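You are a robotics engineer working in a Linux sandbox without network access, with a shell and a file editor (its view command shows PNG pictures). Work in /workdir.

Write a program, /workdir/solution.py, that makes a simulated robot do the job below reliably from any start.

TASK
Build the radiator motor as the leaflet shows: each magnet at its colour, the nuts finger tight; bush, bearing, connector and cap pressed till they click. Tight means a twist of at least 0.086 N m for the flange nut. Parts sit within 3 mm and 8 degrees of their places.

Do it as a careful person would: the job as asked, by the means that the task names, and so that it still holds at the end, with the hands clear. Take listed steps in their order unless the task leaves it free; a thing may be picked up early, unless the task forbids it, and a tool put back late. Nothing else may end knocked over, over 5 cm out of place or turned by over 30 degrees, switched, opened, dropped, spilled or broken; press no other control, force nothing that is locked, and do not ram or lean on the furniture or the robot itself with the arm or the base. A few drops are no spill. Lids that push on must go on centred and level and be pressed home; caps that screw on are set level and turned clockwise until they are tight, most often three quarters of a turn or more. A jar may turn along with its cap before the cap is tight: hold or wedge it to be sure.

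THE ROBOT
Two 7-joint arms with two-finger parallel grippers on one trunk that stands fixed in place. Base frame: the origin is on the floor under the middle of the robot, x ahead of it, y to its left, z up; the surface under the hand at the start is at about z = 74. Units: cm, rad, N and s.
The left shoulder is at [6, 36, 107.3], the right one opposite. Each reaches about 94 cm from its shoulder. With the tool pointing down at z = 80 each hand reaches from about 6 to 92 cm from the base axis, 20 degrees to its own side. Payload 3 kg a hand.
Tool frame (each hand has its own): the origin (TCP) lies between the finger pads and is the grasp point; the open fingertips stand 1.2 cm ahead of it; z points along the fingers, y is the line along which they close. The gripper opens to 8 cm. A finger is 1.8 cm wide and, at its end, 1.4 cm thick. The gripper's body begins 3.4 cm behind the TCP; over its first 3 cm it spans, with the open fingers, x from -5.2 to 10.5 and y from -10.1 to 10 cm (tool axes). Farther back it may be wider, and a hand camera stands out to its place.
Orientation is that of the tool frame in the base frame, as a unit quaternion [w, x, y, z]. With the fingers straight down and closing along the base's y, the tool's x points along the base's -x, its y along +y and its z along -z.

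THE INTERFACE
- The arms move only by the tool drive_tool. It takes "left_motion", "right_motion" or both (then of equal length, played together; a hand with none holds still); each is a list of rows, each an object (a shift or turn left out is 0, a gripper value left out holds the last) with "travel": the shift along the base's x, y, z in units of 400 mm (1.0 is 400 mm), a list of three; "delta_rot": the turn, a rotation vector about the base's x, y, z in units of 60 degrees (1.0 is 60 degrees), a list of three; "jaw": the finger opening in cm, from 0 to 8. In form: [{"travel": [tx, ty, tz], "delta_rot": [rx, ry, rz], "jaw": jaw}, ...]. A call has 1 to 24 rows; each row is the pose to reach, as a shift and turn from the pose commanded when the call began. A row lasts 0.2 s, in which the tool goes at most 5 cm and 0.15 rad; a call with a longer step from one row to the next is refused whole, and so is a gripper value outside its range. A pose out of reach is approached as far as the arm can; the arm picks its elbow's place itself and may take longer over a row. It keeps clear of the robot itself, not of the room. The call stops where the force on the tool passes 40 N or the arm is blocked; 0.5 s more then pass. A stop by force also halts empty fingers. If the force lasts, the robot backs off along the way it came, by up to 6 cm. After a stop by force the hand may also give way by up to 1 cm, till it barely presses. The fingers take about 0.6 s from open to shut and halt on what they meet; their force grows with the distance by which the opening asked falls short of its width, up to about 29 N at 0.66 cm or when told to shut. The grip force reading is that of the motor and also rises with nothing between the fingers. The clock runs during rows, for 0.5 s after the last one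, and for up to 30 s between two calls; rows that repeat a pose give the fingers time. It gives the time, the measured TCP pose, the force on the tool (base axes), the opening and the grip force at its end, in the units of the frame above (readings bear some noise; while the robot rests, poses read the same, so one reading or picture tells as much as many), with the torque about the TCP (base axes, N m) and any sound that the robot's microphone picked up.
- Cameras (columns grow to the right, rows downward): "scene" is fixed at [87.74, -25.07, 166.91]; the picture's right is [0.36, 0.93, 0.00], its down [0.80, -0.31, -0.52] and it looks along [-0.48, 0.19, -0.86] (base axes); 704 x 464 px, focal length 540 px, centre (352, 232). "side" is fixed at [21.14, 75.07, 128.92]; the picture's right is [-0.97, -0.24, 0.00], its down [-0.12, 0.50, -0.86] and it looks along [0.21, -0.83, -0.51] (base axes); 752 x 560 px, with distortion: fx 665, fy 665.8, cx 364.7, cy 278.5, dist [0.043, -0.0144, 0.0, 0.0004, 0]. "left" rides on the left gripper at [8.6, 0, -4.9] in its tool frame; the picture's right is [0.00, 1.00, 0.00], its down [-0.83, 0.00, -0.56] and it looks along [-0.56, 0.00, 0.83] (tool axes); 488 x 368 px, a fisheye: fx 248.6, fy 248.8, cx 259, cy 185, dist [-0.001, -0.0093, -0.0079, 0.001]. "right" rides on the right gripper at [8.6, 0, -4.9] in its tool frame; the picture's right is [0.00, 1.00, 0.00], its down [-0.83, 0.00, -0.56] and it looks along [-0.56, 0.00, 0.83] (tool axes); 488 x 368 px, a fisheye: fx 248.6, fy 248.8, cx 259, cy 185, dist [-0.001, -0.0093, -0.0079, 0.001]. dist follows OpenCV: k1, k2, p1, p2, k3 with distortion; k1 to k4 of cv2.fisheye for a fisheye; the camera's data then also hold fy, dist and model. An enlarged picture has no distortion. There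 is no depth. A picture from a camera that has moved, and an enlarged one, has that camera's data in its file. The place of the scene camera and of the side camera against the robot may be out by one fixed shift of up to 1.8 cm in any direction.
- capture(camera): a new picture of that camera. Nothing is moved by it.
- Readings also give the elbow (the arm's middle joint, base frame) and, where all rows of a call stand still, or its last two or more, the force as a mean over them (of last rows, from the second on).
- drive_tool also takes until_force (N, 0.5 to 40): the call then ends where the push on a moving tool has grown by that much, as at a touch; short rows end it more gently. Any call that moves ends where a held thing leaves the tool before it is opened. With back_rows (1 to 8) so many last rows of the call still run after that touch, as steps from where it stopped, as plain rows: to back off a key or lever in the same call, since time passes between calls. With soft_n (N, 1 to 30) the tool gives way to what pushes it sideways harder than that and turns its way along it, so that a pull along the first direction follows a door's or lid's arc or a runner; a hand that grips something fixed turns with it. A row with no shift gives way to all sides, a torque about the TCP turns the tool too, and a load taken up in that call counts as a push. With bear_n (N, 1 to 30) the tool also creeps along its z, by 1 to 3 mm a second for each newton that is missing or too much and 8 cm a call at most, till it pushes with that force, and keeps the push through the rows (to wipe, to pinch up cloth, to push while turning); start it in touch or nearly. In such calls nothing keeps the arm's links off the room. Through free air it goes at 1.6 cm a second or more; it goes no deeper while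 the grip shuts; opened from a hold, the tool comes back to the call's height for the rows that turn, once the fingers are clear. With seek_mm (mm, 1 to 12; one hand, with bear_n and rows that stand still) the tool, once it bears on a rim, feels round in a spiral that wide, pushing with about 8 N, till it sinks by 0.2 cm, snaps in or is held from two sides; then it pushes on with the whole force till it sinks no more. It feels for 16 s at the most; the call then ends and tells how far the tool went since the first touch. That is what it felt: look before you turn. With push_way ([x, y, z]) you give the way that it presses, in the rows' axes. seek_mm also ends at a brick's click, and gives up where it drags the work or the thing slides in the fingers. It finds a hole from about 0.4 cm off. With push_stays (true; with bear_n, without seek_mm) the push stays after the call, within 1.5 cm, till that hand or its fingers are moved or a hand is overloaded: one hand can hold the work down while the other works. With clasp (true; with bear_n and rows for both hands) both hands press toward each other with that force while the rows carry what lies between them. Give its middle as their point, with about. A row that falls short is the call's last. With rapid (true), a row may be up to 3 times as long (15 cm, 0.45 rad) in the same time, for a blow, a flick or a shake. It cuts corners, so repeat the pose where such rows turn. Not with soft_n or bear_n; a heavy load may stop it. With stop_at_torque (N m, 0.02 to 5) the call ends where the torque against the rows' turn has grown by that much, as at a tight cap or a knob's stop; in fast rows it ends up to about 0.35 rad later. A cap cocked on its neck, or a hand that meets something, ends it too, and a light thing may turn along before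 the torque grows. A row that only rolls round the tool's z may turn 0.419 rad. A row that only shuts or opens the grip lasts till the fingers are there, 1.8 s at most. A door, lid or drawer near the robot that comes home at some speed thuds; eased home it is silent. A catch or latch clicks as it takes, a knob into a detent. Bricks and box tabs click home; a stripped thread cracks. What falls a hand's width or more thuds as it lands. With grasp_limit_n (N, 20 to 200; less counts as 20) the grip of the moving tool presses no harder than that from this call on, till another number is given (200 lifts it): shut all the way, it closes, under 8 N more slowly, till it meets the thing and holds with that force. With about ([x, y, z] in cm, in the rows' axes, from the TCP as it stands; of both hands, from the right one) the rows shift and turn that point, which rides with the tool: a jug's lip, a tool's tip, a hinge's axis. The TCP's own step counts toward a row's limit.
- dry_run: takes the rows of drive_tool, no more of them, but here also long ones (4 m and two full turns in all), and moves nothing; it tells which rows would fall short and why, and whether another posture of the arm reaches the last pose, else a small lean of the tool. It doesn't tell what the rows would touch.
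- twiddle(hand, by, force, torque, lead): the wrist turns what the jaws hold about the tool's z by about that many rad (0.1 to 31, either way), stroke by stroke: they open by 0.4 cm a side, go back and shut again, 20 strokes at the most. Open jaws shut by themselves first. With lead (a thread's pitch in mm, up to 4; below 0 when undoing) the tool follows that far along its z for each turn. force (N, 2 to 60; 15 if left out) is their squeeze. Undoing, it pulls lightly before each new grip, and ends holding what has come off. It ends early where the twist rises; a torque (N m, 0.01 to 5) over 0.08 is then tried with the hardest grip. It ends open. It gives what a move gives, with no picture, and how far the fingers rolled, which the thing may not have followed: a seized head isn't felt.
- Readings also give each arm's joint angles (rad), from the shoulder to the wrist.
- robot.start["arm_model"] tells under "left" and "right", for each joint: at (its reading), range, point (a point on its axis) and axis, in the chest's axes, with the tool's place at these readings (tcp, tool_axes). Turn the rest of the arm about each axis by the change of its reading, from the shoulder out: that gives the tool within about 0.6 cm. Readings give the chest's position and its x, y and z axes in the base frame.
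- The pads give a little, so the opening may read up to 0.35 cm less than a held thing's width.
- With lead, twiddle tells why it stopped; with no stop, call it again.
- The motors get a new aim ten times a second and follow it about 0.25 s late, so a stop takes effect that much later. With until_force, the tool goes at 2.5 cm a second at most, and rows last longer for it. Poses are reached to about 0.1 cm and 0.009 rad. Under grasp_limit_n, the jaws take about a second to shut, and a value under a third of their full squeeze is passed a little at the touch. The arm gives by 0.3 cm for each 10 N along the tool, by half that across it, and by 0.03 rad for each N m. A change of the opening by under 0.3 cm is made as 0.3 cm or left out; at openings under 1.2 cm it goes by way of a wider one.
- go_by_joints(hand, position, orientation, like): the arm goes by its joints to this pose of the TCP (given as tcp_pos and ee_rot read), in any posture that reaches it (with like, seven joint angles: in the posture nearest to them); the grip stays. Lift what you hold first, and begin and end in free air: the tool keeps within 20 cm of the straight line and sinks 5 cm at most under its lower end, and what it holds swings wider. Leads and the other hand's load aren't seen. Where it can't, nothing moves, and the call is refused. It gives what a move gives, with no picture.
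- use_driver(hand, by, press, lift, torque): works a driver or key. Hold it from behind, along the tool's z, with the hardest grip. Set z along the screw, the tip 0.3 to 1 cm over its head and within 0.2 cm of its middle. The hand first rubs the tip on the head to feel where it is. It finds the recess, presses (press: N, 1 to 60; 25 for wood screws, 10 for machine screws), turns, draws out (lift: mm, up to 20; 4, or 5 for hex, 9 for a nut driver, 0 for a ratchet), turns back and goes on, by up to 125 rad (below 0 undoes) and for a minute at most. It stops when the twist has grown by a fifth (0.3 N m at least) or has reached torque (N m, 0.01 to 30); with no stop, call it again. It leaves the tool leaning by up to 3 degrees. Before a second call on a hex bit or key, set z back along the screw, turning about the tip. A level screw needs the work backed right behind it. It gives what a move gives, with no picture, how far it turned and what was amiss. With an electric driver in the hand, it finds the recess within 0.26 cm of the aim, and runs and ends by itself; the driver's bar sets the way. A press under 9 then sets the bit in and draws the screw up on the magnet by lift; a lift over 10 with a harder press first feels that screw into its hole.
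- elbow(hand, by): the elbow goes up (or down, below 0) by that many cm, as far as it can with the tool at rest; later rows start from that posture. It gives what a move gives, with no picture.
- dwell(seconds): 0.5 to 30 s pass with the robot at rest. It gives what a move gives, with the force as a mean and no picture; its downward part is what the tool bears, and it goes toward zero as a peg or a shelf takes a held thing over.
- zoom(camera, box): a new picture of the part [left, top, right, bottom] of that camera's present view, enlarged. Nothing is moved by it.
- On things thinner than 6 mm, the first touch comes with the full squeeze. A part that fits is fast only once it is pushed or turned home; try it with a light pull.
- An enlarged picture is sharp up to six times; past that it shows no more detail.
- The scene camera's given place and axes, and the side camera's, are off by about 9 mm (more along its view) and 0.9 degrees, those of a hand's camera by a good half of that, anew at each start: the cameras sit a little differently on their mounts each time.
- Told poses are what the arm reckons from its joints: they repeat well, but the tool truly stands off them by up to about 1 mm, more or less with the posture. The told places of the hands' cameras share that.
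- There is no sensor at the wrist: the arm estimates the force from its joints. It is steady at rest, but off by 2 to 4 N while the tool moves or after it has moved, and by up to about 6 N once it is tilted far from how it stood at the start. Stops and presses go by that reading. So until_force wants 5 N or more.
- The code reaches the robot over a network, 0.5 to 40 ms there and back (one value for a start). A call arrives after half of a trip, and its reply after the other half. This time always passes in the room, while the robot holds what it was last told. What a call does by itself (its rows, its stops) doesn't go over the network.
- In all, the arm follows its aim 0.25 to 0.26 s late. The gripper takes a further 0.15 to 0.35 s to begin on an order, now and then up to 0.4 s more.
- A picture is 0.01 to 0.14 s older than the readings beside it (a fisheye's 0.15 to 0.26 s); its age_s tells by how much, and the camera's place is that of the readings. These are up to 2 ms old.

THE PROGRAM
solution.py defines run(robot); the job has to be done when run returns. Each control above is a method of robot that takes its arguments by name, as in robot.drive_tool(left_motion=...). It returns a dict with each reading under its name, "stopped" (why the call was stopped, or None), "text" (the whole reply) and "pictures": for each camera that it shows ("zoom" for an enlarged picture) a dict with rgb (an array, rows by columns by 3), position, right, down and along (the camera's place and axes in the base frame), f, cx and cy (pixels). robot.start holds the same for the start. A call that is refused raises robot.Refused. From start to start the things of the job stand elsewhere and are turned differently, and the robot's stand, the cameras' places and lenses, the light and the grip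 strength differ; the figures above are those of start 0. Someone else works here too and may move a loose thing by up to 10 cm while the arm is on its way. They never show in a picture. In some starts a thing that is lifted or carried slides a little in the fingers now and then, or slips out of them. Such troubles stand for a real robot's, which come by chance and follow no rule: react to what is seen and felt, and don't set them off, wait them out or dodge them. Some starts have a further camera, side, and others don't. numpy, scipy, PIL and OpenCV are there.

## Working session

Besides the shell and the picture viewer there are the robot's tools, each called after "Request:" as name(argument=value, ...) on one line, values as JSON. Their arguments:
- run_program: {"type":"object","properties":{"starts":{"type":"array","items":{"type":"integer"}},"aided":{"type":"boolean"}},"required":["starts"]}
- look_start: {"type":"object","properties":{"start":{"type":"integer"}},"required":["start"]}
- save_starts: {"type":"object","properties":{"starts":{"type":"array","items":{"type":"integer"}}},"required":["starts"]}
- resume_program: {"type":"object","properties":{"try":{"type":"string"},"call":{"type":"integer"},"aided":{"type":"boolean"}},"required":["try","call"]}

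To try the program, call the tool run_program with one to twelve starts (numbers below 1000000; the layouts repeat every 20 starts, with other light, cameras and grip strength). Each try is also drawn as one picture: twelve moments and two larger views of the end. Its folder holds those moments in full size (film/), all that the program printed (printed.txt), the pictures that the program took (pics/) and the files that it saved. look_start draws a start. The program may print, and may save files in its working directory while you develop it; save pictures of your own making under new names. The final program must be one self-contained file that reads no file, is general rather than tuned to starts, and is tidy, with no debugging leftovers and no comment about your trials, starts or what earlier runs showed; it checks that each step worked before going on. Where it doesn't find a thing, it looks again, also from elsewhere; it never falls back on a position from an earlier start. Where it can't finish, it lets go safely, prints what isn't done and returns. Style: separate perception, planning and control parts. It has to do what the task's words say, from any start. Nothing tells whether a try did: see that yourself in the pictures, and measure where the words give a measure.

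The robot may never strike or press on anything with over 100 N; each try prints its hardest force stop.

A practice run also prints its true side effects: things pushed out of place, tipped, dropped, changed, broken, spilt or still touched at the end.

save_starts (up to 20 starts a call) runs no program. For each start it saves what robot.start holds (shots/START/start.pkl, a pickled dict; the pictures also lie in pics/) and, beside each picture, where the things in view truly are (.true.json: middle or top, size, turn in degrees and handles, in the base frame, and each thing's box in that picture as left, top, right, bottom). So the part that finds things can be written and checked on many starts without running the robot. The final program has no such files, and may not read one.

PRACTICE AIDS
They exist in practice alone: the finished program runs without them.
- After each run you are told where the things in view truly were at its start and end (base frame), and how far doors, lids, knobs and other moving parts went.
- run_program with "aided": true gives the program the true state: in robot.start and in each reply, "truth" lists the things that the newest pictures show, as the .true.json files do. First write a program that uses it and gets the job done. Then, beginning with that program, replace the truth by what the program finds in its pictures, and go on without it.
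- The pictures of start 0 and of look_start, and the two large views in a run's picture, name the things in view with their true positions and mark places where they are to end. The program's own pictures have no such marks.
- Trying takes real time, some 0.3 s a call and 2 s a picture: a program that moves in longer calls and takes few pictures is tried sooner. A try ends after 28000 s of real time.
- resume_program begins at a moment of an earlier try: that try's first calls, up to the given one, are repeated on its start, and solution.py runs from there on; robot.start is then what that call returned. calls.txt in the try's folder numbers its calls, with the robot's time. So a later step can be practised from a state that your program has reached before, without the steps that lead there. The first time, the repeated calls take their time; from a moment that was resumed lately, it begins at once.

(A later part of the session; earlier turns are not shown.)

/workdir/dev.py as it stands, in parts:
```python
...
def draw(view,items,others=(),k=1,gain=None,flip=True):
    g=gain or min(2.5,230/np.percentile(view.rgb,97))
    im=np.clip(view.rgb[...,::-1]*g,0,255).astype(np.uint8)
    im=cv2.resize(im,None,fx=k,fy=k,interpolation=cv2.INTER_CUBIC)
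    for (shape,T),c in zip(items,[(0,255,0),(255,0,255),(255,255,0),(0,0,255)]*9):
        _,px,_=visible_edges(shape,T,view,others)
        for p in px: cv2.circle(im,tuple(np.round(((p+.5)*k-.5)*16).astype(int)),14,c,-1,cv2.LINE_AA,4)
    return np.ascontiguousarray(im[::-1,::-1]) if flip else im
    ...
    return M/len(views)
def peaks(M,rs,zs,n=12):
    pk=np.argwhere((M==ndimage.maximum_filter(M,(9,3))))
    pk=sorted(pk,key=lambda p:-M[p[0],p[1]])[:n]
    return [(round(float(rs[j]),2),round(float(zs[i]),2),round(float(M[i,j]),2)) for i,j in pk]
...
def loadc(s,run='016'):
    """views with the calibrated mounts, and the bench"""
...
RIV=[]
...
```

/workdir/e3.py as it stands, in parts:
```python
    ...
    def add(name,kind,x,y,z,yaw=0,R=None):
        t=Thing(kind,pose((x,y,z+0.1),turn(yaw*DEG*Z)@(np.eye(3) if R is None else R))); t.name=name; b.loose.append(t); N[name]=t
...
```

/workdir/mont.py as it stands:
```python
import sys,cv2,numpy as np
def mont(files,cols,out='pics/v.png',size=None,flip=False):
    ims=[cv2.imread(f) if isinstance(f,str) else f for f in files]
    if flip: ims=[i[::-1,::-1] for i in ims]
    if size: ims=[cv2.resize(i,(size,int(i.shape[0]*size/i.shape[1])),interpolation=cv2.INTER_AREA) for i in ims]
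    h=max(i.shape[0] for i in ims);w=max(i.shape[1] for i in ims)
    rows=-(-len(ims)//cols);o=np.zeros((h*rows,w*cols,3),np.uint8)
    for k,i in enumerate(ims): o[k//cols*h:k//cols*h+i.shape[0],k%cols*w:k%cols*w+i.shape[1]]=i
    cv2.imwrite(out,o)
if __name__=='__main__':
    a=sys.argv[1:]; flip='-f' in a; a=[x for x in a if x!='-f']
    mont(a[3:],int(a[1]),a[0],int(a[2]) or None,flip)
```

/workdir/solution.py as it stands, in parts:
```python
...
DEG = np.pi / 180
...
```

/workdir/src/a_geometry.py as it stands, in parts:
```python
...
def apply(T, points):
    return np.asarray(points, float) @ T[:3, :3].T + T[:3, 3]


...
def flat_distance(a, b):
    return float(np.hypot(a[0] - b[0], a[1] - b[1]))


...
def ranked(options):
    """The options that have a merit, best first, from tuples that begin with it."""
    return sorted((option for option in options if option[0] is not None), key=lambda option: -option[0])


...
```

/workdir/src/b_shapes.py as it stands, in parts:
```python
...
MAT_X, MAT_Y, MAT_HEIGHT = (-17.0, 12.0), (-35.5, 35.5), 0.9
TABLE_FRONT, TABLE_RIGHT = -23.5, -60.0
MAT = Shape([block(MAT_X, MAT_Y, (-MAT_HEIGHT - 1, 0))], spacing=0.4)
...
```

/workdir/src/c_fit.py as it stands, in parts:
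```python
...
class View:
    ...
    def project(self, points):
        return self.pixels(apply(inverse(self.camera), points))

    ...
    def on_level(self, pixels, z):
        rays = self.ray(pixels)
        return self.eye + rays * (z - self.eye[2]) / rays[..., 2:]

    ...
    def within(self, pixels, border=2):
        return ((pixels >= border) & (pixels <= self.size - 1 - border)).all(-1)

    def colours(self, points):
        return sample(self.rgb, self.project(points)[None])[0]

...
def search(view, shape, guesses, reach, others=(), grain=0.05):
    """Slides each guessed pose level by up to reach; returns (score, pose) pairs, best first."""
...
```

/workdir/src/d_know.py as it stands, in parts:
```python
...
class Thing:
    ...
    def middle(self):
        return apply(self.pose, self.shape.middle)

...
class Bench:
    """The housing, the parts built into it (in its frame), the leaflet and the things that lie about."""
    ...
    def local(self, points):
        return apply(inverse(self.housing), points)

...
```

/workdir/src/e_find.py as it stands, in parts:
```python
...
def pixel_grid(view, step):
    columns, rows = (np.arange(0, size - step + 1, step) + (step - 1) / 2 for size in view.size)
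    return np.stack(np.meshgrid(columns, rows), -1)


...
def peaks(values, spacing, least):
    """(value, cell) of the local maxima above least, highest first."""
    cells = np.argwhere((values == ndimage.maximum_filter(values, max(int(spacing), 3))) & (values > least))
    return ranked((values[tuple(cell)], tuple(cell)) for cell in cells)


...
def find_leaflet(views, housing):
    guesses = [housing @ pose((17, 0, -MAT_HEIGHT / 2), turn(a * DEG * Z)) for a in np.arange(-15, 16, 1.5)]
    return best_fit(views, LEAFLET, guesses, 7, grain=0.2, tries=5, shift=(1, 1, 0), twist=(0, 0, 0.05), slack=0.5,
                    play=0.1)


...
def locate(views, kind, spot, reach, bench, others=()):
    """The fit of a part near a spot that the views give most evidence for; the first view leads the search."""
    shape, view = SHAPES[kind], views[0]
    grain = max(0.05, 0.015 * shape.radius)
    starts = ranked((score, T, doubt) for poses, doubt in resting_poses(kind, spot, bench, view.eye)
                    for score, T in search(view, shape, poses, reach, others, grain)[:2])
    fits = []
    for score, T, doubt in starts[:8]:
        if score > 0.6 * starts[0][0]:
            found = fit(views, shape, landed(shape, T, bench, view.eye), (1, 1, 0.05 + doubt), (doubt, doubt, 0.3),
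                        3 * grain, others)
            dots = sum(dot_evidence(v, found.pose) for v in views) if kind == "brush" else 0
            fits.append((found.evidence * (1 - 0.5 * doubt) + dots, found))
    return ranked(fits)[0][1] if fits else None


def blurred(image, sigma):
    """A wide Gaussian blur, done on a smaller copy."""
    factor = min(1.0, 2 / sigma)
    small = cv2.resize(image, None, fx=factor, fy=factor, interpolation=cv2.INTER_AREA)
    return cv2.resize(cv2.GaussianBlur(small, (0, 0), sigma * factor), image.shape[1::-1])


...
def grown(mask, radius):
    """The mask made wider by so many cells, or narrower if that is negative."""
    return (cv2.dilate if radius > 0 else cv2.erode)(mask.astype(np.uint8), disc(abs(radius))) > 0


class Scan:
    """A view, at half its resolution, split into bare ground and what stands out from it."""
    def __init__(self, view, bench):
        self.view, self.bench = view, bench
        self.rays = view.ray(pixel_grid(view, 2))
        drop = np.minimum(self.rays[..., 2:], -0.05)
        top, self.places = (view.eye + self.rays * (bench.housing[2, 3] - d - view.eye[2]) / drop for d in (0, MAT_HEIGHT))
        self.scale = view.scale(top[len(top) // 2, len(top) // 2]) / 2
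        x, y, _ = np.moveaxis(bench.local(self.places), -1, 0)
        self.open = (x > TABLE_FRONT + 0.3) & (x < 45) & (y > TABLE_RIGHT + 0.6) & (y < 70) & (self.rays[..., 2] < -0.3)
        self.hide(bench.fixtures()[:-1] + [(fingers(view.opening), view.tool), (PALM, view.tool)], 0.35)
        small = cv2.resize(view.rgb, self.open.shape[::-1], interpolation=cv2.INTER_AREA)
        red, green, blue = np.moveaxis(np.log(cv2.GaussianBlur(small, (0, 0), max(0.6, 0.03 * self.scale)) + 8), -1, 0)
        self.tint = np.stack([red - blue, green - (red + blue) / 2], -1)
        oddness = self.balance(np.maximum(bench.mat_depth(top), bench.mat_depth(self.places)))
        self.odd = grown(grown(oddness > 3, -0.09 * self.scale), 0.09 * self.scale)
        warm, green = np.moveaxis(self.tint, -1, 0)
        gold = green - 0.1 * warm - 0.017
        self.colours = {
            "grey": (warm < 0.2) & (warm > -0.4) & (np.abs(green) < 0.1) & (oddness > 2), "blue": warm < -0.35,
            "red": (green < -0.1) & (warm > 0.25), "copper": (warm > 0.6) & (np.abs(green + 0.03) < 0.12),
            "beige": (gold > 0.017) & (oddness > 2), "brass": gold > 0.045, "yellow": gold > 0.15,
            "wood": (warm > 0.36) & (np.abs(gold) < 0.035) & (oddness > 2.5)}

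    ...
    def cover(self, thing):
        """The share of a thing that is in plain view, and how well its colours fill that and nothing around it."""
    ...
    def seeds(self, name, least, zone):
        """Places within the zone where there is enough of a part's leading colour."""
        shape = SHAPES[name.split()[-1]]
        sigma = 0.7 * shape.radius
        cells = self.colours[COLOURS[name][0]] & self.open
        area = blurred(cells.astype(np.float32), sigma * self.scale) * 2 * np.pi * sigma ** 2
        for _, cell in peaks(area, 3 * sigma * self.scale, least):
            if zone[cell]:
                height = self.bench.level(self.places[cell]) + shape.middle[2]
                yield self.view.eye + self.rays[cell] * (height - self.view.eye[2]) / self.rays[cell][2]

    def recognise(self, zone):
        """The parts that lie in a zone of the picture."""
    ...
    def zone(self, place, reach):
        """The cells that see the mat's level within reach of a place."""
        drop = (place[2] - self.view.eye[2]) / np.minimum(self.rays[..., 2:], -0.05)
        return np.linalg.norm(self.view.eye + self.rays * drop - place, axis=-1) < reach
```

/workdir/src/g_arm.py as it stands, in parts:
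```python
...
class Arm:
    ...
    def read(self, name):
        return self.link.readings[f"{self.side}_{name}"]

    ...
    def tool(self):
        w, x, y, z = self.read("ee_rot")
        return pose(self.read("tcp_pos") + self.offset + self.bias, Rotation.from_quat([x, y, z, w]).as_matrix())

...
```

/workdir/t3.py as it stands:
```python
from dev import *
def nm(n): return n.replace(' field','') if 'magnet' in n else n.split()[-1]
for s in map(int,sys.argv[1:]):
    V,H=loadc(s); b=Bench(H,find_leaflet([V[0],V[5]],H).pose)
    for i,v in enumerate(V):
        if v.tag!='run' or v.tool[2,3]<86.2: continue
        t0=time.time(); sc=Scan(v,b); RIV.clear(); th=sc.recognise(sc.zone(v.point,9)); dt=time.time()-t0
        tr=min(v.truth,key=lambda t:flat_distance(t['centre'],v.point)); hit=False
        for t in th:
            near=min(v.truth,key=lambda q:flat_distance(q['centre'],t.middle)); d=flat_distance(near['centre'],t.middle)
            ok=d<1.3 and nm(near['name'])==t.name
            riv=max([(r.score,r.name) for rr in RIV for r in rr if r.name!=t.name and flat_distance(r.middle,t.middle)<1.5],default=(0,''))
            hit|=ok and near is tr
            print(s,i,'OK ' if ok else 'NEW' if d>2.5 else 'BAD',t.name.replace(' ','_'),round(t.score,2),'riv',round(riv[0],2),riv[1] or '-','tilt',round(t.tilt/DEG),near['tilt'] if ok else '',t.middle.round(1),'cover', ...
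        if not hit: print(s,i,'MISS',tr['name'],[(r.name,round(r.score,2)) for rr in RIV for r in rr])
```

```bash
cd /workdir && sed -i 's/^def peaks(M,rs,zs/def profile_peaks(M,rs,zs/' dev.py && export OMP_NUM_THREADS=1; (python3 t3.py 20 21 22 23 > /tmp/a 2>&1 & python3 t3.py 24 25 26 28 29 > /tmp/b 2>&1; wait); cat /tmp/a /tmp/b | wc -l; cat /tmp/a /tmp/b | grep -v ' OK ' | cut -c1-260; cat /tmp/a /tmp/b | grep ' OK ' | awk '{n[$4]++; s[$4]+=$5; if(!($4 in m)||$5<m[$4])m[$4]=$5; if($7>r[$4])r[$4]=$7; t+=$NF; c++} END{for(k in n)print k,n[k],s[k]/n[k],"min",m[k],"maxriv",r[k]; print t/c}'
```

```text
238
20 26 BAD nut 0.48 riv 0.77 shield tilt 178  [60.  29.9 75.3] cover [1.   0.76] 3.1
20 30 NEW nut 0.67 riv 0.28 brush tilt 0  [ 33.7 -44.2  74.4] cover [1.   0.87] 0.9
20 34 NEW nut 0.71 riv 0.33 spacer tilt 0  [ 33.1 -27.8  74.3] cover [1.   0.84] 1.2
20 38 NEW stand 0.53 riv 0 - tilt 0  [ 56.1 -17.9  75.4] cover [1.   0.64] 0.7
20 40 NEW connector 0.77 riv 0 - tilt 89  [ 33.  -13.2  74.6] cover [0.79 0.98] 7.2
20 42 NEW connector 0.42 riv 0 - tilt 92  [ 32.5 -13.5  74.5] cover [1.   0.66] 1.6
20 44 NEW connector 0.7 riv 0.01 plate tilt 89  [ 33.  -13.3  74.6] cover [1.   0.99] 14.9
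20 46 MISS carbon brush [('armature', np.float64(0.57)), ('armature', np.float64(0.57)), ('armature', np.float64(0.57)), ('armature', np.float64(0.57)), ('armature', np.float64(0.57)), ('armature', np.float64(0.0)), ('armature', np.float64(0.0)), ('armature', 
21 34 NEW brush 0.43 riv 0.24 nut tilt 91  [ 63.4 -31.3  75.2] cover [0.63 0.41] 1.7
21 38 NEW stand 0.61 riv 0 - tilt 0  [ 51.1 -18.   75.6] cover [1.   0.68] 0.8
21 42 MISS flange nut [('red magnet', np.float64(0.15)), ('red magnet', np.float64(0.15)), ('red magnet', np.float64(0.15)), ('red magnet', np.float64(0.15)), ('red magnet', np.float64(0.15)), ('cap', np.float64(0.31)), ('cap', np.float64(0.31)), ('cap', np.fl
21 44 NEW connector 0.7 riv 0.03 shield tilt 88  [ 24.8 -10.5  74.8] cover [0.88 0.96] 14.9
21 46 NEW brush 0.5 riv 0.32 spacer tilt 174  [31.4 -7.2 75.6] cover [1.   0.57] 6.6
22 20 BAD bearing 0.53 riv 0 - tilt 85  [38.7 10.6 76.3] cover [0.47 0.87] 1.7
22 22 MISS brush plate [('stand', np.float64(0.13)), ('bush', np.float64(0.37)), ('bush', np.float64(0.33)), ('bush', np.float64(0.18)), ('bush', np.float64(0.28)), ('nut', np.float64(0.09)), ('spacer', np.float64(0.11))]
22 26 MISS motor end shield [('plate', np.float64(0.15)), ('shield', np.float64(0.1)), ('cap', np.float64(0.02)), ('bush', np.float64(0.12)), ('bush', np.float64(0.3)), ('brush', np.float64(0.14)), ('brush', np.float64(0.12)), ('nut', np.float64(0.24)), ('nut'
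22 34 NEW nut 0.68 riv 0.31 brush tilt 0  [ 31.4 -34.8  74.5] cover [1.   0.92] 3.4
22 40 NEW stand 0.68 riv 0 - tilt 0  [ 56.2 -17.8  75.5] cover [0.77 0.94] 1.8
22 40 NEW cap 0.54 riv 0 - tilt 0  [ 56.5 -24.1  75.5] cover [0.76 0.98] 1.8
22 48 NEW brush 0.44 riv 0 - tilt 94  [36.7 -6.9 75.5] cover [1.   0.74] 2.9
23 18 NEW connector 0.65 riv 0 - tilt 88  [35.1  2.4 75.5] cover [0.83 0.99] 2.7
23 20 BAD plate 0.51 riv 0 - tilt 0  [51.5 16.1 75.8] cover [1.   0.72] 1.6
23 20 MISS brush plate [('plate', np.float64(0.51))]
23 23 MISS blue field magnet [('blue magnet', np.float64(0.73)), ('blue magnet', np.float64(0.32)), ('blue magnet', np.float64(0.73)), ('blue magnet', np.float64(0.73)), ('blue magnet', np.float64(0.73)), ('blue magnet', np.float64(0.0)), ('blue magnet', np.fl
23 31 NEW nut 0.74 riv 0.33 spacer tilt 0  [ 39.4 -31.8  75.4] cover [0.98 0.92] 4.0
23 31 NEW nut 0.71 riv 0.18 spacer tilt 0  [ 42.5 -38.5  74.5] cover [1.   0.87] 4.0
23 39 MISS flange nut [('cap', np.float64(0.18)), ('cap', np.float64(0.18)), ('cap', np.float64(0.18)), ('cap', np.float64(0.18)), ('cap', np.float64(0.18)), ('brush', np.float64(0.25)), ('brush', np.float64(0.23)), ('brush', np.float64(0.23)), ('brush', np.fl
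23 41 NEW cap 0.49 riv 0 - tilt 0  [ 27.2 -26.3  74.5] cover [0.38 0.96] 3.6
23 45 MISS flange nut [('cap', np.float64(0.19)), ('cap', np.float64(0.19)), ('cap', np.float64(0.19)), ('cap', np.float64(0.19)), ('cap', np.float64(0.19)), ('brush', np.float64(0.22)), ('brush', np.float64(0.22)), ('brush', np.float64(0.21)), ('brush', np.fl
24 18 NEW brush 0.48 riv 0.42 nut tilt 100  [31.3 -0.9 75.4] cover [0.77 0.65] 10.0
24 20 BAD plate 0.43 riv 0 - tilt 0  [46.8 19.7 75.8] cover [1.   0.66] 1.5
24 20 MISS brush plate [('plate', np.float64(0.43))]
24 24 MISS blue field magnet [('plate', np.float64(0.06)), ('plate', np.float64(0.06)), ('plate', np.float64(0.06)), ('plate', np.float64(0.06)), ('plate', np.float64(0.06)), ('shield', np.float64(0.05)), ('shield', np.float64(0.06)), ('shield', np.float64(0.0
24 31 NEW nut 0.71 riv 0.3 spacer tilt 0  [ 33.9 -22.8  75.4] cover [1.   0.99] 2.8
25 18 NEW brush 0.48 riv 0.46 nut tilt 91  [36.8 -4.7 75.5] cover [1.   0.51] 5.3
25 18 NEW spacer 0.45 riv 0.48 brush tilt 86  [37.4 -5.4 75.8] cover [0.99 0.36] 5.3
25 20 BAD plate 0.44 riv 0 - tilt 0  [55.7 14.7 75.8] cover [1.  0.5] 1.6
25 20 MISS brush plate [('plate', np.float64(0.44))]
25 24 BAD blue_magnet 0.52 riv 0 - tilt 0  [38.5 23.2 76.4] cover [0.57 0.75] 3.2
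25 24 MISS blue field magnet [('blue magnet', np.float64(0.52)), ('blue magnet', np.float64(0.52)), ('blue magnet', np.float64(0.52)), ('blue magnet', np.float64(0.52)), ('blue magnet', np.float64(0.52)), ('blue magnet', np.float64(0.0)), ('blue magnet', np.fl
25 26 MISS blue field magnet [('blue magnet', np.float64(0.28)), ('blue magnet', np.float64(0.28)), ('blue magnet', np.float64(0.28)), ('blue magnet', np.float64(0.28)), ('blue magnet', np.float64(0.28)), ('brush', np.float64(0.19)), ('brush', np.float64(0.32)
25 32 NEW nut 0.68 riv 0.33 brush tilt 0  [ 53.2 -44.9  74.5] cover [1.   0.88] 2.1
25 34 NEW nut 0.74 riv 0.34 brush tilt 0  [ 53.2 -44.8  74.5] cover [1.   0.89] 2.1
25 38 NEW nut 0.64 riv 0.4 brush tilt 0  [ 53.3 -44.9  74.5] cover [0.61 0.87] 3.0
26 20 BAD plate 0.44 riv 0 - tilt 0  [57.7  6.4 75.9] cover [1.  0.7] 1.6
26 20 MISS brush plate [('plate', np.float64(0.44))]
26 22 BAD red_magnet 0.43 riv 0 - tilt 0  [28.5  2.5 75.5] cover [0.4  0.65] 3.4
26 22 MISS blue field magnet [('red magnet', np.float64(0.43)), ('red magnet', np.float64(0.43)), ('red magnet', np.float64(0.43)), ('red magnet', np.float64(0.43)), ('red magnet', np.float64(0.43)), ('blue magnet', np.float64(0.58)), ('blue magnet', np.float6
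26 24 MISS blue field magnet [('blue magnet', np.float64(0.86)), ('blue magnet', np.float64(0.86)), ('blue magnet', np.float64(0.0)), ('bush', np.float64(0.12)), ('brush', np.float64(0.07)), ('nut', np.float64(0.05)), ('spacer', np.float64(0.15))]
26 30 BAD nut 0.59 riv 0.56 spacer tilt 178  [ 61.3 -51.2  74.7] cover [1.   0.63] 0.8
26 32 BAD nut 0.57 riv 0.55 spacer tilt 178  [ 61.2 -51.1  74.7] cover [1.   0.68] 0.7
26 32 MISS nylon spacer [('bush', np.float64(0.6)), ('brush', np.float64(0.2)), ('nut', np.float64(0.57)), ('spacer', np.float64(0.55)), ('nut', np.float64(0.57)), ('spacer', np.float64(0.55)), ('spacer', np.float64(0.0))]
26 34 NEW cap 0.64 riv 0 - tilt 0  [ 43.4 -52.4  74.6] cover [0.46 0.93] 1.5
26 38 NEW stand 0.54 riv 0 - tilt 0  [ 56.1 -27.9  75.5] cover [0.79 0.75] 4.2
26 38 NEW connector 0.47 riv 0.07 bush tilt 88  [ 60.5 -40.3  75.6] cover [0.76 0.71] 4.2
26 40 NEW stand 0.57 riv 0 - tilt 0  [ 56.1 -28.   75.5] cover [0.76 0.91] 2.3
28 18 NEW brush 0.46 riv 0.43 nut tilt 93  [31.5  0.4 75.4] cover [0.46 0.62] 3.0
28 20 MISS brush plate [('stand', np.float64(0.16)), ('bush', np.float64(0.28)), ('bush', np.float64(0.18)), ('bush', np.float64(0.33)), ('brush', np.float64(0.2)), ('nut', np.float64(0.12)), ('spacer', np.float64(0.0))]
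28 31 NEW nut 0.69 riv 0.33 spacer tilt 0  [ 32.1 -21.2  75.4] cover [1. 1.] 2.5
28 33 NEW stand 0.5 riv 0 - tilt 0  [ 51.1 -12.8  75.5] cover [1.   0.84] 1.3
28 37 NEW connector 0.68 riv 0 - tilt 90  [ 27.2 -10.8  74.8] cover [0.96 0.98] 7.3
28 37 NEW nut 0.65 riv 0.33 brush tilt 0  [ 32.1 -21.1  75.4] cover [1.   0.98] 7.3
28 39 NEW connector 0.8 riv 0.01 plate tilt 91  [ 27.2 -10.8  74.8] cover [0.46 0.95] 12.1
28 39 MISS flange nut [('plate', np.float64(0.01)), ('plate', np.float64(0.01)), ('plate', np.float64(0.01)), ('plate', np.float64(0.01)), ('plate', np.float64(0.01)), ('connector', np.float64(0.8)), ('connector', np.float64(0.8)), ('connector', np.float64(0.8
29 32 NEW cap 0.57 riv 0 - tilt 0  [ 44.3 -45.5  74.5] cover [0.86 0.98] 3.2
29 32 NEW nut 0.43 riv 0.29 brush tilt 176  [ 50.8 -35.6  75.4] cover [0.38 0.74] 3.2
29 34 NEW nut 0.7 riv 0.34 brush tilt 0  [ 51.1 -35.3  75.4] cover [1. 1.] 2.4
29 36 NEW nut 0.69 riv 0.28 spacer tilt 0  [ 51.  -35.3  75.4] cover [0.7  0.91] 3.1
spacer 6 0.618333 min 0.57 maxriv 0.62
nut 33 0.689697 min 0.45 maxriv 0.48
red_magnet 20 0.816 min 0.44 maxriv 0.35
plate 3 0.653333 min 0.65 maxriv 
bush 11 0.660909 min 0.56 maxriv 
armature 10 0.592 min 0.53 maxriv 
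shield 9 0.67 min 0.48 maxriv 0.48
blue_magnet 21 0.802381 min 0.58 maxriv 
bearing 13 0.633846 min 0.57 maxriv 0.38
brush 44 0.674545 min 0.46 maxriv 0.6
3.80941
```

```bash
cd /workdir && cat > t4.py <<'EOF'
from dev import *
# python3 t4.py s:i s:i ...
ims=[]; C={}
PAL=dict(grey=(200,200,200),blue=(255,0,0),red=(0,0,255),copper=(0,100,200),beige=(150,255,200),brass=(0,200,200),yellow=(0,255,255),wood=(200,0,200))
for a in sys.argv[1:]:
    s,i=map(int,a.split(':'))
    if s not in C:
        V,H=loadc(s); C[s]=V,Bench(H,find_leaflet([V[0],V[5]],H).pose)
    V,b=C[s]; v=V[i]; sc=Scan(v,b); op=sc.open.copy(); RIV.clear(); th=sc.recognise(sc.zone(v.point,9))
    im=draw(v,[(t.shape,t.pose) for t in th]); cv2.putText(im,a,(5,28),0,1,(0,255,255),2)
    m=np.zeros(sc.open.shape+(3,),np.uint8); m[op]=40; m[sc.odd&op]=90
    for k in ('wood','beige','brass','yellow','copper','red','blue','grey'): m[sc.colours[k]&op]=PAL[k]
    ims+=[im,cv2.resize(m,None,fx=2,fy=2,interpolation=cv2.INTER_NEAREST)[::-1,::-1].copy()]
    print(a,[(t.name,round(t.score,2),t.middle.round(1).tolist(),round(t.tilt/DEG)) for t in th])
    seen=set()
    for rr in RIV:
        for r in rr:
            k=(r.name,*r.middle.round(1))
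            if k not in seen and r.score>0.1: seen.add(k); print('    ',r.name,round(r.score,2),r.middle.round(1),round(r.tilt/DEG),np.round(Scan(v,b).cover(r),2))
mont(ims,4,size=400)
EOF
export OMP_NUM_THREADS=1; python3 t4.py 22:22 22:26 28:20 24:20 20:46 21:42 23:39 28:39
```

```text
22:22 []
     stand 0.13 [58.4 16.4 75.5] 0 [1.   0.26]
     bush 0.37 [55.5 16.2 75.9] 81 [1.   0.42]
     bush 0.33 [52.7 13.6 76. ] 92 [1.   0.17]
     bush 0.18 [55.1 10.9 76. ] 88 [1.   0.19]
     bush 0.28 [58.2 13.5 76. ] 91 [1.   0.15]
     spacer 0.11 [55.6  9.7 75.8] 96 [0.99 0.09]
22:26 []
     plate 0.15 [61.7 28.  75.7] 0 [1.   0.67]
     shield 0.1 [63.3 27.5 75.8] 0 [1.   0.83]
     bush 0.12 [60.3 28.6 76. ] 89 [1.   0.41]
     bush 0.3 [61.5 25.4 76. ] 80 [1.   0.36]
     brush 0.14 [60.1 26.1 75.4] 92 [1.   0.21]
     brush 0.12 [67.4 25.7 74.5] 93 [1.   0.23]
     nut 0.24 [59.7 24.3 75.7] 96 [1.   0.49]
     nut 0.12 [66.1 24.1 74.5] 171 [0.99 0.31]
     spacer 0.25 [60.1 24.7 75.8] 91 [0.99 0.33]
     spacer 0.13 [66.1 24.  74.9] 88 [0.99 0.34]
28:20 []
     stand 0.16 [54.1 20.9 75.5] 0 [1.   0.49]
     bush 0.28 [52.  18.5 76. ] 84 [1.   0.32]
     bush 0.18 [47.6 21.6 75.9] 92 [1.   0.22]
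     bush 0.33 [51.4 22.4 76. ] 92 [1.   0.32]
     brush 0.2 [48.4 18.  75.4] 92 [1.   0.06]
     nut 0.12 [48.2 17.7 75.8] 101 [1.   0.05]
24:20 [('plate', np.float64(0.43), [46.8, 19.7, 75.8], 0)]
     plate 0.43 [46.8 19.7 75.8] 0 [1.   0.66]
20:46 [('armature', np.float64(0.57), [33.6, -6.9, 77.5], 0)]
     armature 0.57 [33.6 -6.9 77.5] 0 [0.46 0.87]
     cap 0.18 [36.6 -0.5 76.9] 90 [1.   0.48]
     brush 0.39 [36.5  0.3 75.4] 90 [1.   0.61]
     nut 0.31 [36.3  0.6 75.5] 101 [1.   0.35]
     spacer 0.23 [36.7  0.4 75.7] 91 [1.   0.43]
21:42 [('bearing', np.float64(0.6), [27.5, -15.9, 74.6], 0), ('brush', np.float64(0.56), [28.4, -19.8, 74.7], 0), ('nut', np.float64(0.45), [30.4, -24.0, 75.5], 0)]
     red magnet 0.15 [ 28.6 -16.4  74.8] 84 [0.85 0.07]
     red magnet 0.15 [ 28.6 -16.4  74.9] 84 [0.85 0.07]
     red magnet 0.15 [ 27.8 -16.3  75.8] 100 [0.54 0.12]
     red magnet 0.15 [ 27.8 -16.4  75.8] 94 [0.55 0.12]
     cap 0.31 [ 27.  -16.6  76.2] 92 [0.44 0.59]
     bearing 0.6 [ 27.5 -15.9  74.6] 0 [0.69 0.83]
     brush 0.38 [ 27.3 -15.8  75.1] 86 [0.66 0.72]
     brush 0.31 [ 27.1 -16.1  74.7] 177 [0.66 0.58]
     brush 0.56 [ 28.4 -19.8  74.7] 0 [1.   0.94]
     brush 0.29 [ 34.1 -18.3  76. ] 94 [1.   0.68]
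     nut 0.33 [ 27.1 -15.6  74.6] 0 [0.56 0.69]
     nut 0.45 [ 30.4 -24.   75.5] 0 [0.26 1.  ]
     spacer 0.27 [ 27.4 -16.1  75. ] 87 [0.86 0.5 ]
     spacer 0.18 [ 27.7 -15.9  74.5] 0 [0.92 0.32]
     spacer 0.35 [ 30.4 -24.   75.7] 43 [0.28 0.99]
     spacer 0.34 [ 30.4 -24.   75.8] 44 [0.27 0.99]
23:39 [('brush', np.float64(0.68), [27.6, -18.2, 74.6], 0), ('nut', np.float64(0.67), [34.3, -13.1, 75.4], 0)]
     cap 0.18 [ 33.5 -12.1  76.9] 89 [0.45 0.53]
     brush 0.25 [ 34.7 -12.2  75.5] 176 [0.49 0.4 ]
     brush 0.23 [ 29.2 -25.7  74.5] 92 [0.84 0.34]
     brush 0.23 [ 29.2 -25.5  74.6] 178 [0.86 0.34]
     brush 0.68 [ 27.6 -18.2  74.6] 0 [1.   0.95]
     nut 0.67 [ 34.3 -13.1  75.4] 0 [1. 1.]
     nut 0.3 [ 28.7 -25.5  74.7] 102 [0.71 0.55]
     nut 0.33 [ 28.8 -25.7  74.7] 101 [0.67 0.55]
     nut 0.33 [ 27.7 -17.8  74.7] 96 [1.   0.59]
     spacer 0.23 [ 34.2 -13.   75.2] 0 [1.   0.63]
     spacer 0.22 [ 28.  -24.7  74.9] 99 [0.84 0.67]
     spacer 0.21 [ 28.9 -25.7  74.9] 94 [0.87 0.52]
     spacer 0.2 [ 29.1 -26.6  74.9] 90 [0.56 0.35]
     spacer 0.37 [ 27.8 -18.1  74.9] 93 [1.   0.42]
28:39 [('connector', np.float64(0.8), [27.2, -10.8, 74.8], 91), ('nut', np.float64(0.7), [27.3, -16.3, 74.5], 0)]
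     connector 0.8 [ 27.2 -10.8  74.8] 91 [0.46 0.95]
     brush 0.27 [ 33.9 -13.1  76. ] 91 [1.   0.71]
     brush 0.4 [ 27.4 -16.5  74.6] 176 [0.44 0.79]
     brush 0.43 [ 27.7 -16.1  75.1] 96 [0.67 0.86]
     nut 0.4 [33.4 -6.1 75.7] 108 [0.45 0.66]
     nut 0.39 [33.6 -6.  75.7] 108 [0.44 0.66]
     nut 0.37 [33.9 -5.9 75.7] 103 [0.49 0.61]
     nut 0.7 [ 27.3 -16.3  74.5] 0 [0.42 0.96]
     spacer 0.19 [ 27.4 -16.3  74.4] 0 [0.44 0.5 ]
     spacer 0.33 [ 34.1 -12.9  75.2] 0 [1.   0.67]
     spacer 0.25 [34.3 -5.7 75.8] 95 [0.7  0.55]
```

View /workdir/pics/v.png

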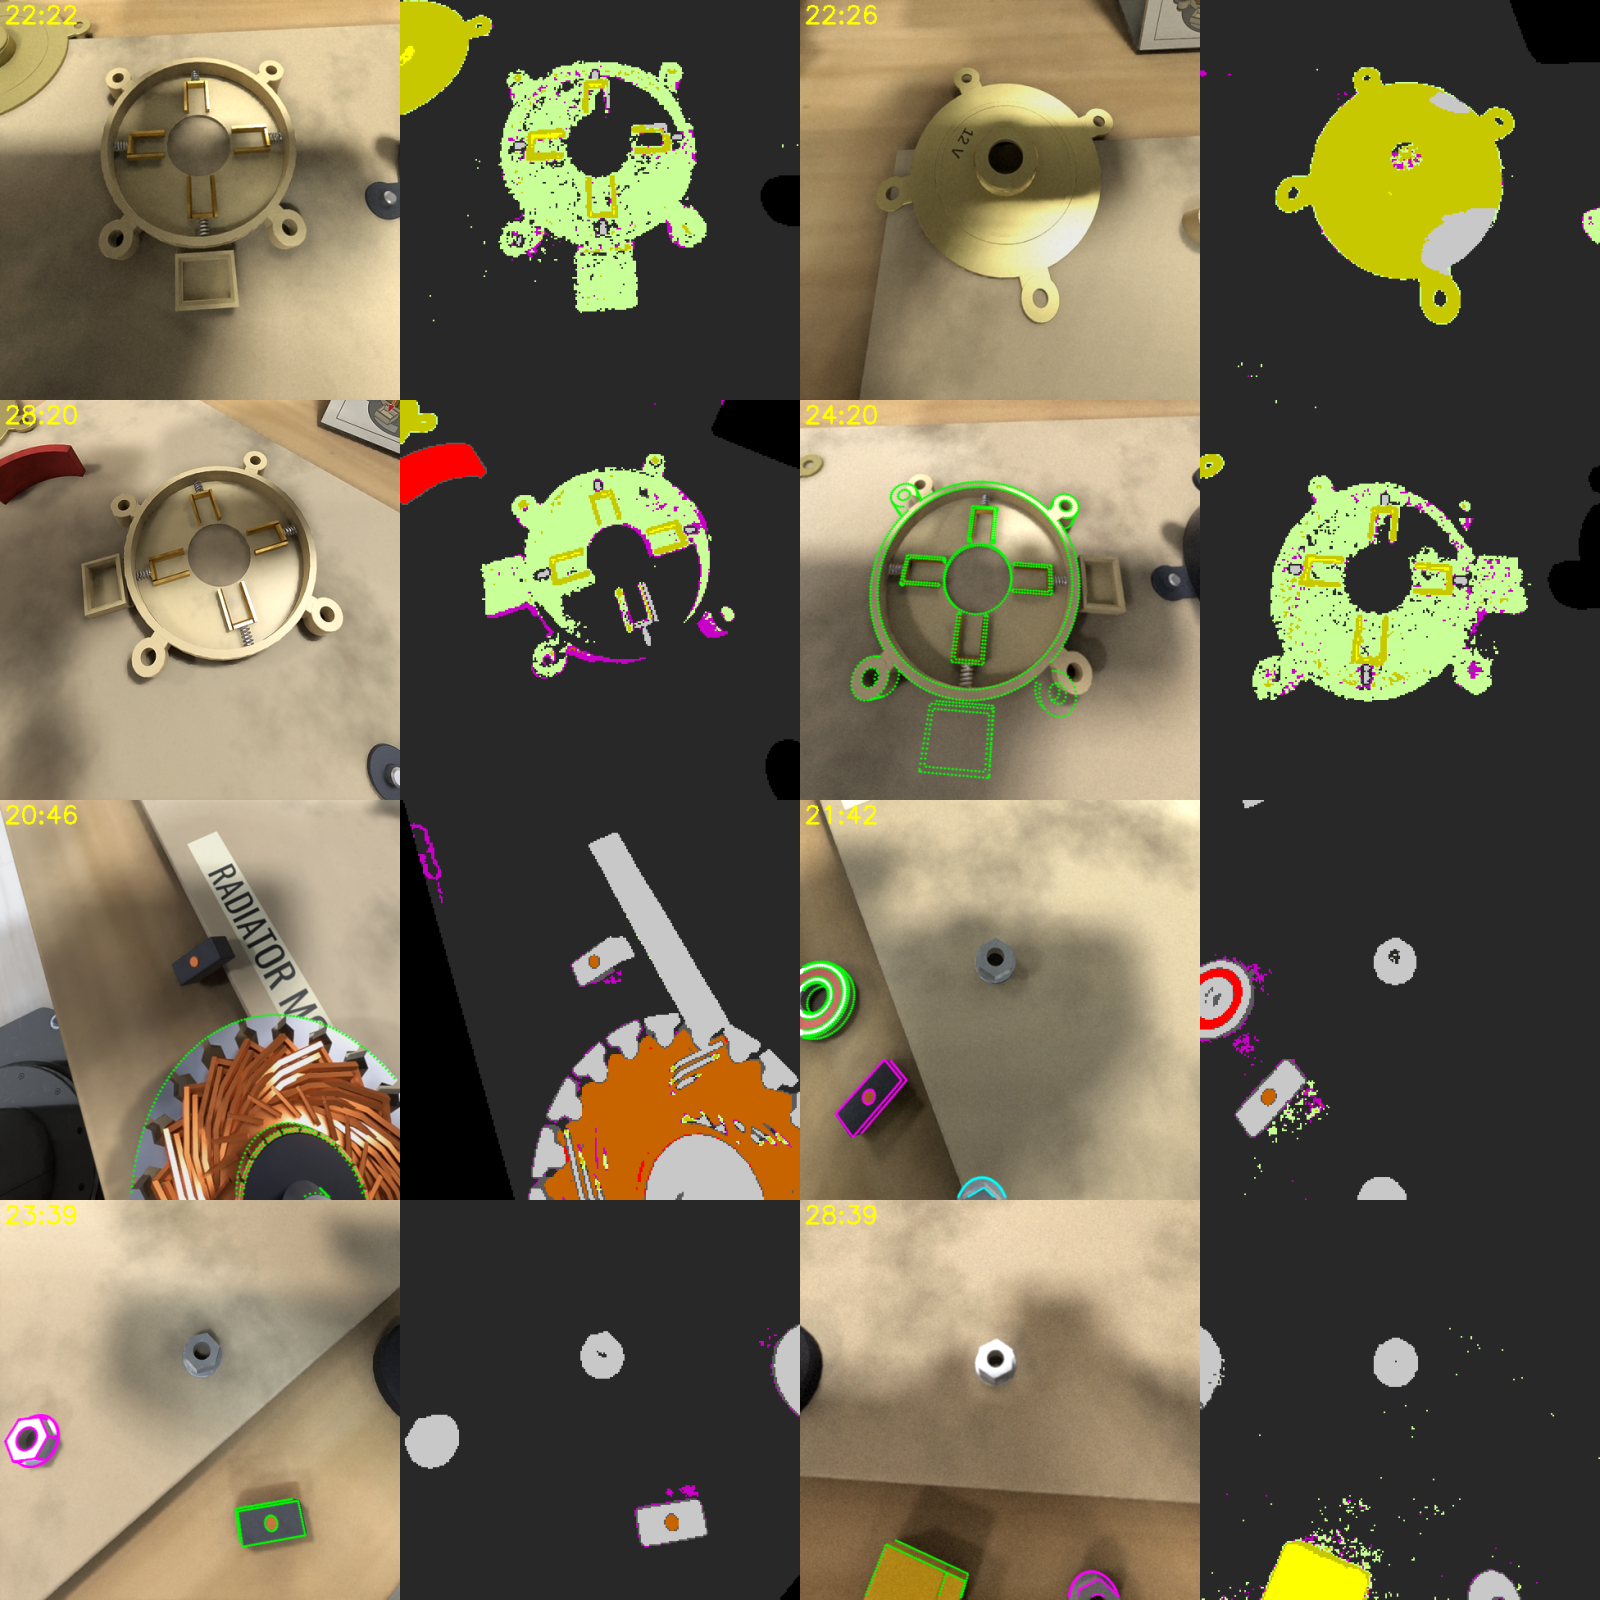

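```bash
cd /workdir && cat > t5.py <<'EOF'
from dev import *
for s in (20,21,22,23,24,25,26,28,29):
    V,H=loadc(s); b=Bench(H,find_leaflet([V[0],V[5]],H).pose)
    out=[]
    for i,v in enumerate(V):
        if v.tag not in('tile','run') or v.tool[2,3]<86.2: continue
        c=v.project(apply(H,(-15.3,0,0)))
        if not v.within(c,10): continue
        sc=Scan(v,b); P=b.local(v.on_level(pixel_grid(v,2),H[2,3]))
        m=(abs(P[...,0]+15.32)<0.6)&(abs(P[...,1])<6.2)&sc.open
        g=cv2.resize(v.rgb.mean(2),m.shape[::-1],interpolation=cv2.INTER_AREA)
        near=(abs(P[...,0]+13.6)<0.6)&(abs(P[...,1])<6.2)&sc.open
        if m.sum()<50 or near.sum()<50: continue
        br=m&(g>np.percentile(g[m],50))
        out.append(np.r_[np.median(sc.tint[br],0),np.median(g[br])/np.median(g[near])].round(2).tolist())
    print(s,out[:6])
    T={}
    for i,v in enumerate(V):
        if v.tag!='run' or v.tool[2,3]<86.2: continue
        tr=min(v.truth,key=lambda t:flat_distance(t['centre'],v.point)); k=tr['name'].split()[-1]
        if k in('nut','brush','spacer'):
            sc=Scan(v,b); m=sc.zone(v.point,0.9)&sc.colours['grey']
            if m.sum()>20: T.setdefault(k,[]).append(np.percentile(sc.tint[m][:,0],[50,90]).round(2).tolist())
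    print('   ',{k:v[:3] for k,v in T.items()})
EOF
export OMP_NUM_THREADS=1; python3 t5.py
```

```text
20 [[0.1, 0.03, 1.16], [0.11, 0.02, 0.94], [0.1, 0.02, 1.16], [0.16, 0.05, 1.09]]
    {'brush': [[-0.07, 0.13], [-0.1, 0.13], [-0.07, 0.08]], 'spacer': [[0.11, 0.17]], 'nut': [[0.02, 0.12], [-0.02, 0.11]]}
21 [[0.14, 0.05, 1.39], [0.16, 0.05, 1.37], [0.15, 0.06, 1.26]]
    {'brush': [[-0.08, 0.07], [-0.07, 0.14], [-0.09, 0.1]], 'nut': [[-0.02, 0.12], [-0.03, 0.14]]}
22 [[0.12, 0.04, 1.09], [0.1, 0.03, 1.26], [0.11, 0.05, 1.24]]
    {'spacer': [[0.11, 0.17]], 'brush': [[-0.05, 0.15], [-0.08, 0.13], [-0.05, 0.13]], 'nut': [[0.01, 0.13], [-0.0, 0.13]]}
23 [[0.14, 0.05, 1.4], [0.17, 0.05, 1.21]]
    {'spacer': [[0.05, 0.14]], 'brush': [[-0.02, 0.1], [-0.05, 0.14], [-0.03, 0.11]], 'nut': [[-0.03, 0.14], [0.02, 0.12]]}
24 [[0.16, 0.06, 1.44], [0.15, 0.05, 0.98]]
    {'brush': [[-0.07, 0.09]]}
25 [[0.13, 0.05, 1.2], [0.13, 0.04, 1.15], [0.14, 0.05, 1.52], [0.15, 0.05, 1.24]]
    {'spacer': [[0.06, 0.15]], 'brush': [[-0.04, 0.08], [-0.08, 0.09], [-0.08, 0.1]], 'nut': [[-0.03, 0.1], [-0.03, 0.13]]}
26 [[0.11, 0.03, 1.39], [0.14, 0.05, 1.85]]
    {'spacer': [[0.05, 0.13]], 'brush': [[-0.06, 0.07], [-0.07, 0.14]], 'nut': [[-0.01, 0.14], [0.01, 0.14]]}
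28 [[0.16, 0.05, 1.41], [0.14, 0.05, 1.14]]
    {'brush': [[-0.04, 0.12], [-0.04, 0.14], [-0.07, 0.17]], 'nut': [[-0.02, 0.08], [-0.05, 0.12]]}
29 [[0.15, 0.05, 1.24], [0.15, 0.05, 1.34], [0.13, 0.05, 1.27]]
    {'brush': [[-0.06, 0.1], [-0.05, 0.11], [-0.06, 0.11]], 'nut': [[-0.01, 0.13], [-0.01, 0.13], [-0.0, 0.14]]}
```

```bash
cd /workdir && python3 - <<'EOF'
import re
p='src/e_find.py'; s=open(p).read()
s=s.replace('''    cells = np.argwhere((values == ndimage.maximum_filter(values, max(int(spacing), 3))) & (values > least))
    return ranked((values[tuple(cell)], tuple(cell)) for cell in cells)
''','''    tops = (values == ndimage.maximum_filter(values, max(int(spacing), 3))) & (values > least)
    labels, count = ndimage.label(tops, np.ones((3, 3)))
    return ranked((values[cell], cell) for cell in ndimage.maximum_position(values, labels, range(1, count + 1)))
''')
s=s.replace('''    return cv2.resize(cv2.GaussianBlur(small, (0, 0), sigma * factor), image.shape[1::-1])
''','''    small = cv2.GaussianBlur(small, (0, 0), sigma * factor, borderType=cv2.BORDER_CONSTANT)
    return cv2.resize(small, image.shape[1::-1])
''')
s=s.replace('''        gold = green - 0.1 * warm - 0.017
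''','''        x, y, _ = np.moveaxis(bench.local(top), -1, 0)
        label = (x > LABEL_X[0] - 0.25) & (x < LABEL_X[1] + 0.25) & (np.abs(y) < LABEL_HALF + 0.3)
        paper = label & (warm > 0.06) & (warm < 0.3)
        self.open &= ~grown(grown(paper, 0.25 * self.scale), -0.2 * self.scale)
        gold = green - 0.1 * warm - 0.017
''')
s=s.replace('''                    for score, T in search(view, shape, poses, reach, others, grain)[:2])''','''                    for score, T in search(view, shape, poses, reach, others, grain)[:6 if shape.radius > 6 else 2])''')
s=s.replace("peaks(area, 3 * sigma * self.scale, least)","peaks(area, 2 * sigma * self.scale, least)")
open(p,'w').write(s)
p='src/b_shapes.py'; s=open(p).read()
s=s.replace('''TABLE_FRONT, TABLE_RIGHT''','''LABEL_X, LABEL_HALF = (-16.1, -14.55), 6.5
TABLE_FRONT, TABLE_RIGHT''',1)
open(p,'w').write(s)
EOF
cat > t3.py <<'EOF'
from dev import *
def nm(n): return n.replace(' field','') if 'magnet' in n else n.split()[-1]
for s in map(int,sys.argv[1:]):
    V,H=loadc(s); b=Bench(H,find_leaflet([V[0],V[5]],H).pose)
    for i,v in enumerate(V):
        if v.tag!='run' or v.tool[2,3]<86.2: continue
        t0=time.time(); sc=Scan(v,b); RIV.clear(); th=sc.recognise(sc.zone(v.point,9)); dt=time.time()-t0
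        tr=min(v.truth,key=lambda t:flat_distance(t['centre'],v.point)); hit=False
        for t in th:
            near=min(v.truth,key=lambda q:flat_distance(q['centre'],t.middle)); d=flat_distance(near['centre'],t.middle)
            ok=d<(2 if t.shape.radius>2.5 else 1.3) and nm(near['name'])==t.name
            riv=max([(r.score,r.name) for rr in RIV for r in rr if r.name!=t.name and flat_distance(r.middle,t.middle)<1.5],default=(0,''))
            hit|=ok and near is tr
            print(s,i,'OK ' if ok else 'NEW' if d>2.5 else 'BAD',t.name.replace(' ','_'),round(t.score,2),'riv',round(riv[0],2),riv[1] or '-','tilt',round(t.tilt/DEG),near['tilt'] if ok else '',t.middle.round(1),'cover',np.round(Scan(v,b).cover(t),2),round(dt,1))
        if not hit: print(s,i,'MISS',tr['name'],tr['centre'],sorted({(r.name,float(round(r.score,2))) for rr in RIV for r in rr},key=lambda a:-a[1])[:3])
EOF
cat > t3.sh <<'EOF'
export OMP_NUM_THREADS=1; (python3 t3.py 20 21 22 23 > /tmp/a 2>&1 & python3 t3.py 24 25 26 28 29 > /tmp/b 2>&1; wait); cat /tmp/a /tmp/b | grep -v ' OK ' | grep -v -E 'NEW (nut|stand|connector|cap) 0.[5-9]' | cut -c1-200; cat /tmp/a /tmp/b | grep -E ' (OK|NEW) ' | awk '{n[$4]++; s[$4]+=$5; if(!($4 in m)||$5<m[$4])m[$4]=$5; if($7>r[$4])r[$4]=$7; t+=$NF; c++} END{for(k in n)print k,n[k],s[k]/n[k],"min",m[k],"maxriv",r[k]; print t/c}'
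EOF
sh t3.sh
```

```text
20 26 BAD nut 0.48 riv 0.77 shield tilt 178  [60.  29.9 75.3] cover [1.   0.76] 3.5
21 34 NEW brush 0.43 riv 0.22 nut tilt 91  [ 63.4 -31.3  75.2] cover [0.63 0.41] 0.7
22 20 BAD bearing 0.53 riv 0 - tilt 85  [38.7 10.6 76.3] cover [0.47 0.87] 1.6
22 26 MISS motor end shield [63.0, 27.6, 75.7] [('bush', 0.3), ('spacer', 0.25), ('nut', 0.24)]
23 41 NEW cap 0.49 riv 0 - tilt 0  [ 27.2 -26.3  74.5] cover [0.38 0.96] 2.0
25 24 MISS blue field magnet [40.6, 16.5, 76.3] [('blue magnet', 0.88), ('nut', 0.21), ('brush', 0.2)]
26 30 BAD nut 0.59 riv 0.56 spacer tilt 178  [ 61.3 -51.2  74.7] cover [1.   0.63] 0.8
26 32 BAD nut 0.57 riv 0.55 spacer tilt 178  [ 61.2 -51.1  74.7] cover [1.   0.67] 0.7
26 32 MISS nylon spacer [61.3, -51.1, 74.3] [('bush', 0.6), ('nut', 0.57), ('spacer', 0.55)]
29 32 NEW nut 0.43 riv 0.27 brush tilt 176  [ 50.8 -35.6  75.4] cover [0.38 0.74] 1.5
stand 7 0.587143 min 0.5 maxriv 
spacer 6 0.618333 min 0.57 maxriv 0.62
cap 6 0.566667 min 0.49 maxriv 
nut 53 0.677358 min 0.43 maxriv 0.45
red_magnet 22 0.821364 min 0.49 maxriv 
connector 8 0.70375 min 0.57 maxriv 0.02
plate 9 0.607778 min 0.44 maxriv 
bush 11 0.660909 min 0.56 maxriv 0.26
armature 10 0.594 min 0.53 maxriv 
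shield 9 0.691111 min 0.48 maxriv 0.48
blue_magnet 27 0.803333 min 0.61 maxriv 
bearing 13 0.641538 min 0.57 maxriv 0.37
brush 50 0.68 min 0.43 maxriv 0.59
2.12641
```

```bash
cd /workdir && export OMP_NUM_THREADS=1; python3 t4.py 22:26 20:26 21:34 22:20 25:24 26:32 20:46 24:20
```

```text
22:26 []
     plate 0.15 [61.7 28.  75.7] 0 [1.   0.67]
     shield 0.1 [63.3 27.5 75.8] 0 [1.   0.83]
     bush 0.12 [60.3 28.6 76. ] 89 [1.   0.41]
     bush 0.3 [61.5 25.4 76. ] 80 [1.   0.36]
     brush 0.14 [60.1 26.1 75.4] 92 [1.   0.21]
     brush 0.12 [67.4 25.7 74.5] 93 [1.   0.23]
     nut 0.24 [59.7 24.3 75.7] 96 [1.   0.49]
     nut 0.12 [66.1 24.1 74.5] 171 [0.99 0.31]
     spacer 0.25 [60.1 24.7 75.8] 91 [0.99 0.33]
     spacer 0.13 [66.1 24.  74.9] 88 [0.99 0.34]
20:26 [('shield', np.float64(0.77), [59.5, 30.0, 75.7], 0), ('nut', np.float64(0.48), [60.0, 29.9, 75.3], 178)]
     plate 0.14 [58.9 31.1 75.5] 0 [1.  0.7]
     shield 0.77 [59.5 30.  75.7] 0 [1.   0.98]
     brush 0.33 [59.9 30.2 75.2] 92 [1.   0.55]
     nut 0.48 [60.  29.9 75.3] 178 [1.   0.76]
21:34 [('bush', np.float64(0.62), [56.4, -28.7, 75.6], 0), ('brush', np.float64(0.43), [63.4, -31.3, 75.2], 91)]
     bush 0.62 [ 56.4 -28.7  75.6] 0 [1.   0.88]
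     brush 0.43 [ 63.4 -31.3  75.2] 91 [0.63 0.41]
     nut 0.22 [ 63.3 -32.   74.9] 94 [0.58 0.34]
     spacer 0.12 [ 63.2 -31.5  75. ] 91 [0.63 0.24]
22:20 [('blue magnet', np.float64(0.87), [32.4, 11.8, 74.8], 90), ('bearing', np.float64(0.53), [38.7, 10.6, 76.3], 85)]
     blue magnet 0.87 [32.4 11.8 74.8] 90 [1. 1.]
     bearing 0.53 [38.7 10.6 76.3] 85 [0.47 0.87]
25:24 [('blue magnet', np.float64(0.88), [40.7, 22.5, 76.4], 0)]
     blue magnet 0.88 [40.7 22.5 76.4] 0 [0.97 0.95]
     brush 0.13 [42.3 15.6 76. ] 89 [1.   0.07]
     brush 0.2 [38.7 16.8 75.9] 92 [1.   0.14]
     nut 0.21 [43.7 17.  75.7] 99 [1.   0.28]
     nut 0.16 [38.9 16.8 75.6] 98 [1.   0.14]
     spacer 0.17 [43.5 16.8 75.8] 84 [0.99 0.08]
     spacer 0.11 [39.1 16.8 75.8] 84 [1.   0.03]
26:32 [('bush', np.float64(0.6), [61.7, -55.4, 74.6], 0), ('nut', np.float64(0.57), [61.2, -51.1, 74.7], 178)]
     bush 0.6 [ 61.7 -55.4  74.6] 0 [1.   0.87]
     brush 0.19 [ 60.9 -51.   75.1] 93 [1.   0.31]
     nut 0.57 [ 61.2 -51.1  74.7] 178 [1.   0.67]
     spacer 0.55 [ 61.3 -51.   74.4] 0 [1.   0.97]
20:46 [('armature', np.float64(0.55), [33.6, -6.9, 77.5], 0), ('brush', np.float64(0.68), [34.3, -0.4, 75.1], 36)]
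     armature 0.55 [33.6 -6.9 77.5] 0 [0.43 0.9 ]
     brush 0.68 [34.3 -0.4 75.1] 36 [1.   0.84]
     nut 0.38 [34.4 -0.1 74.6] 102 [1.   0.47]
     spacer 0.24 [35.2 -0.8 75.6] 83 [0.93 0.32]
24:20 [('plate', np.float64(0.59), [47.7, 18.4, 75.8], 0)]
     plate 0.59 [47.7 18.4 75.8] 0 [1.   0.81]
```

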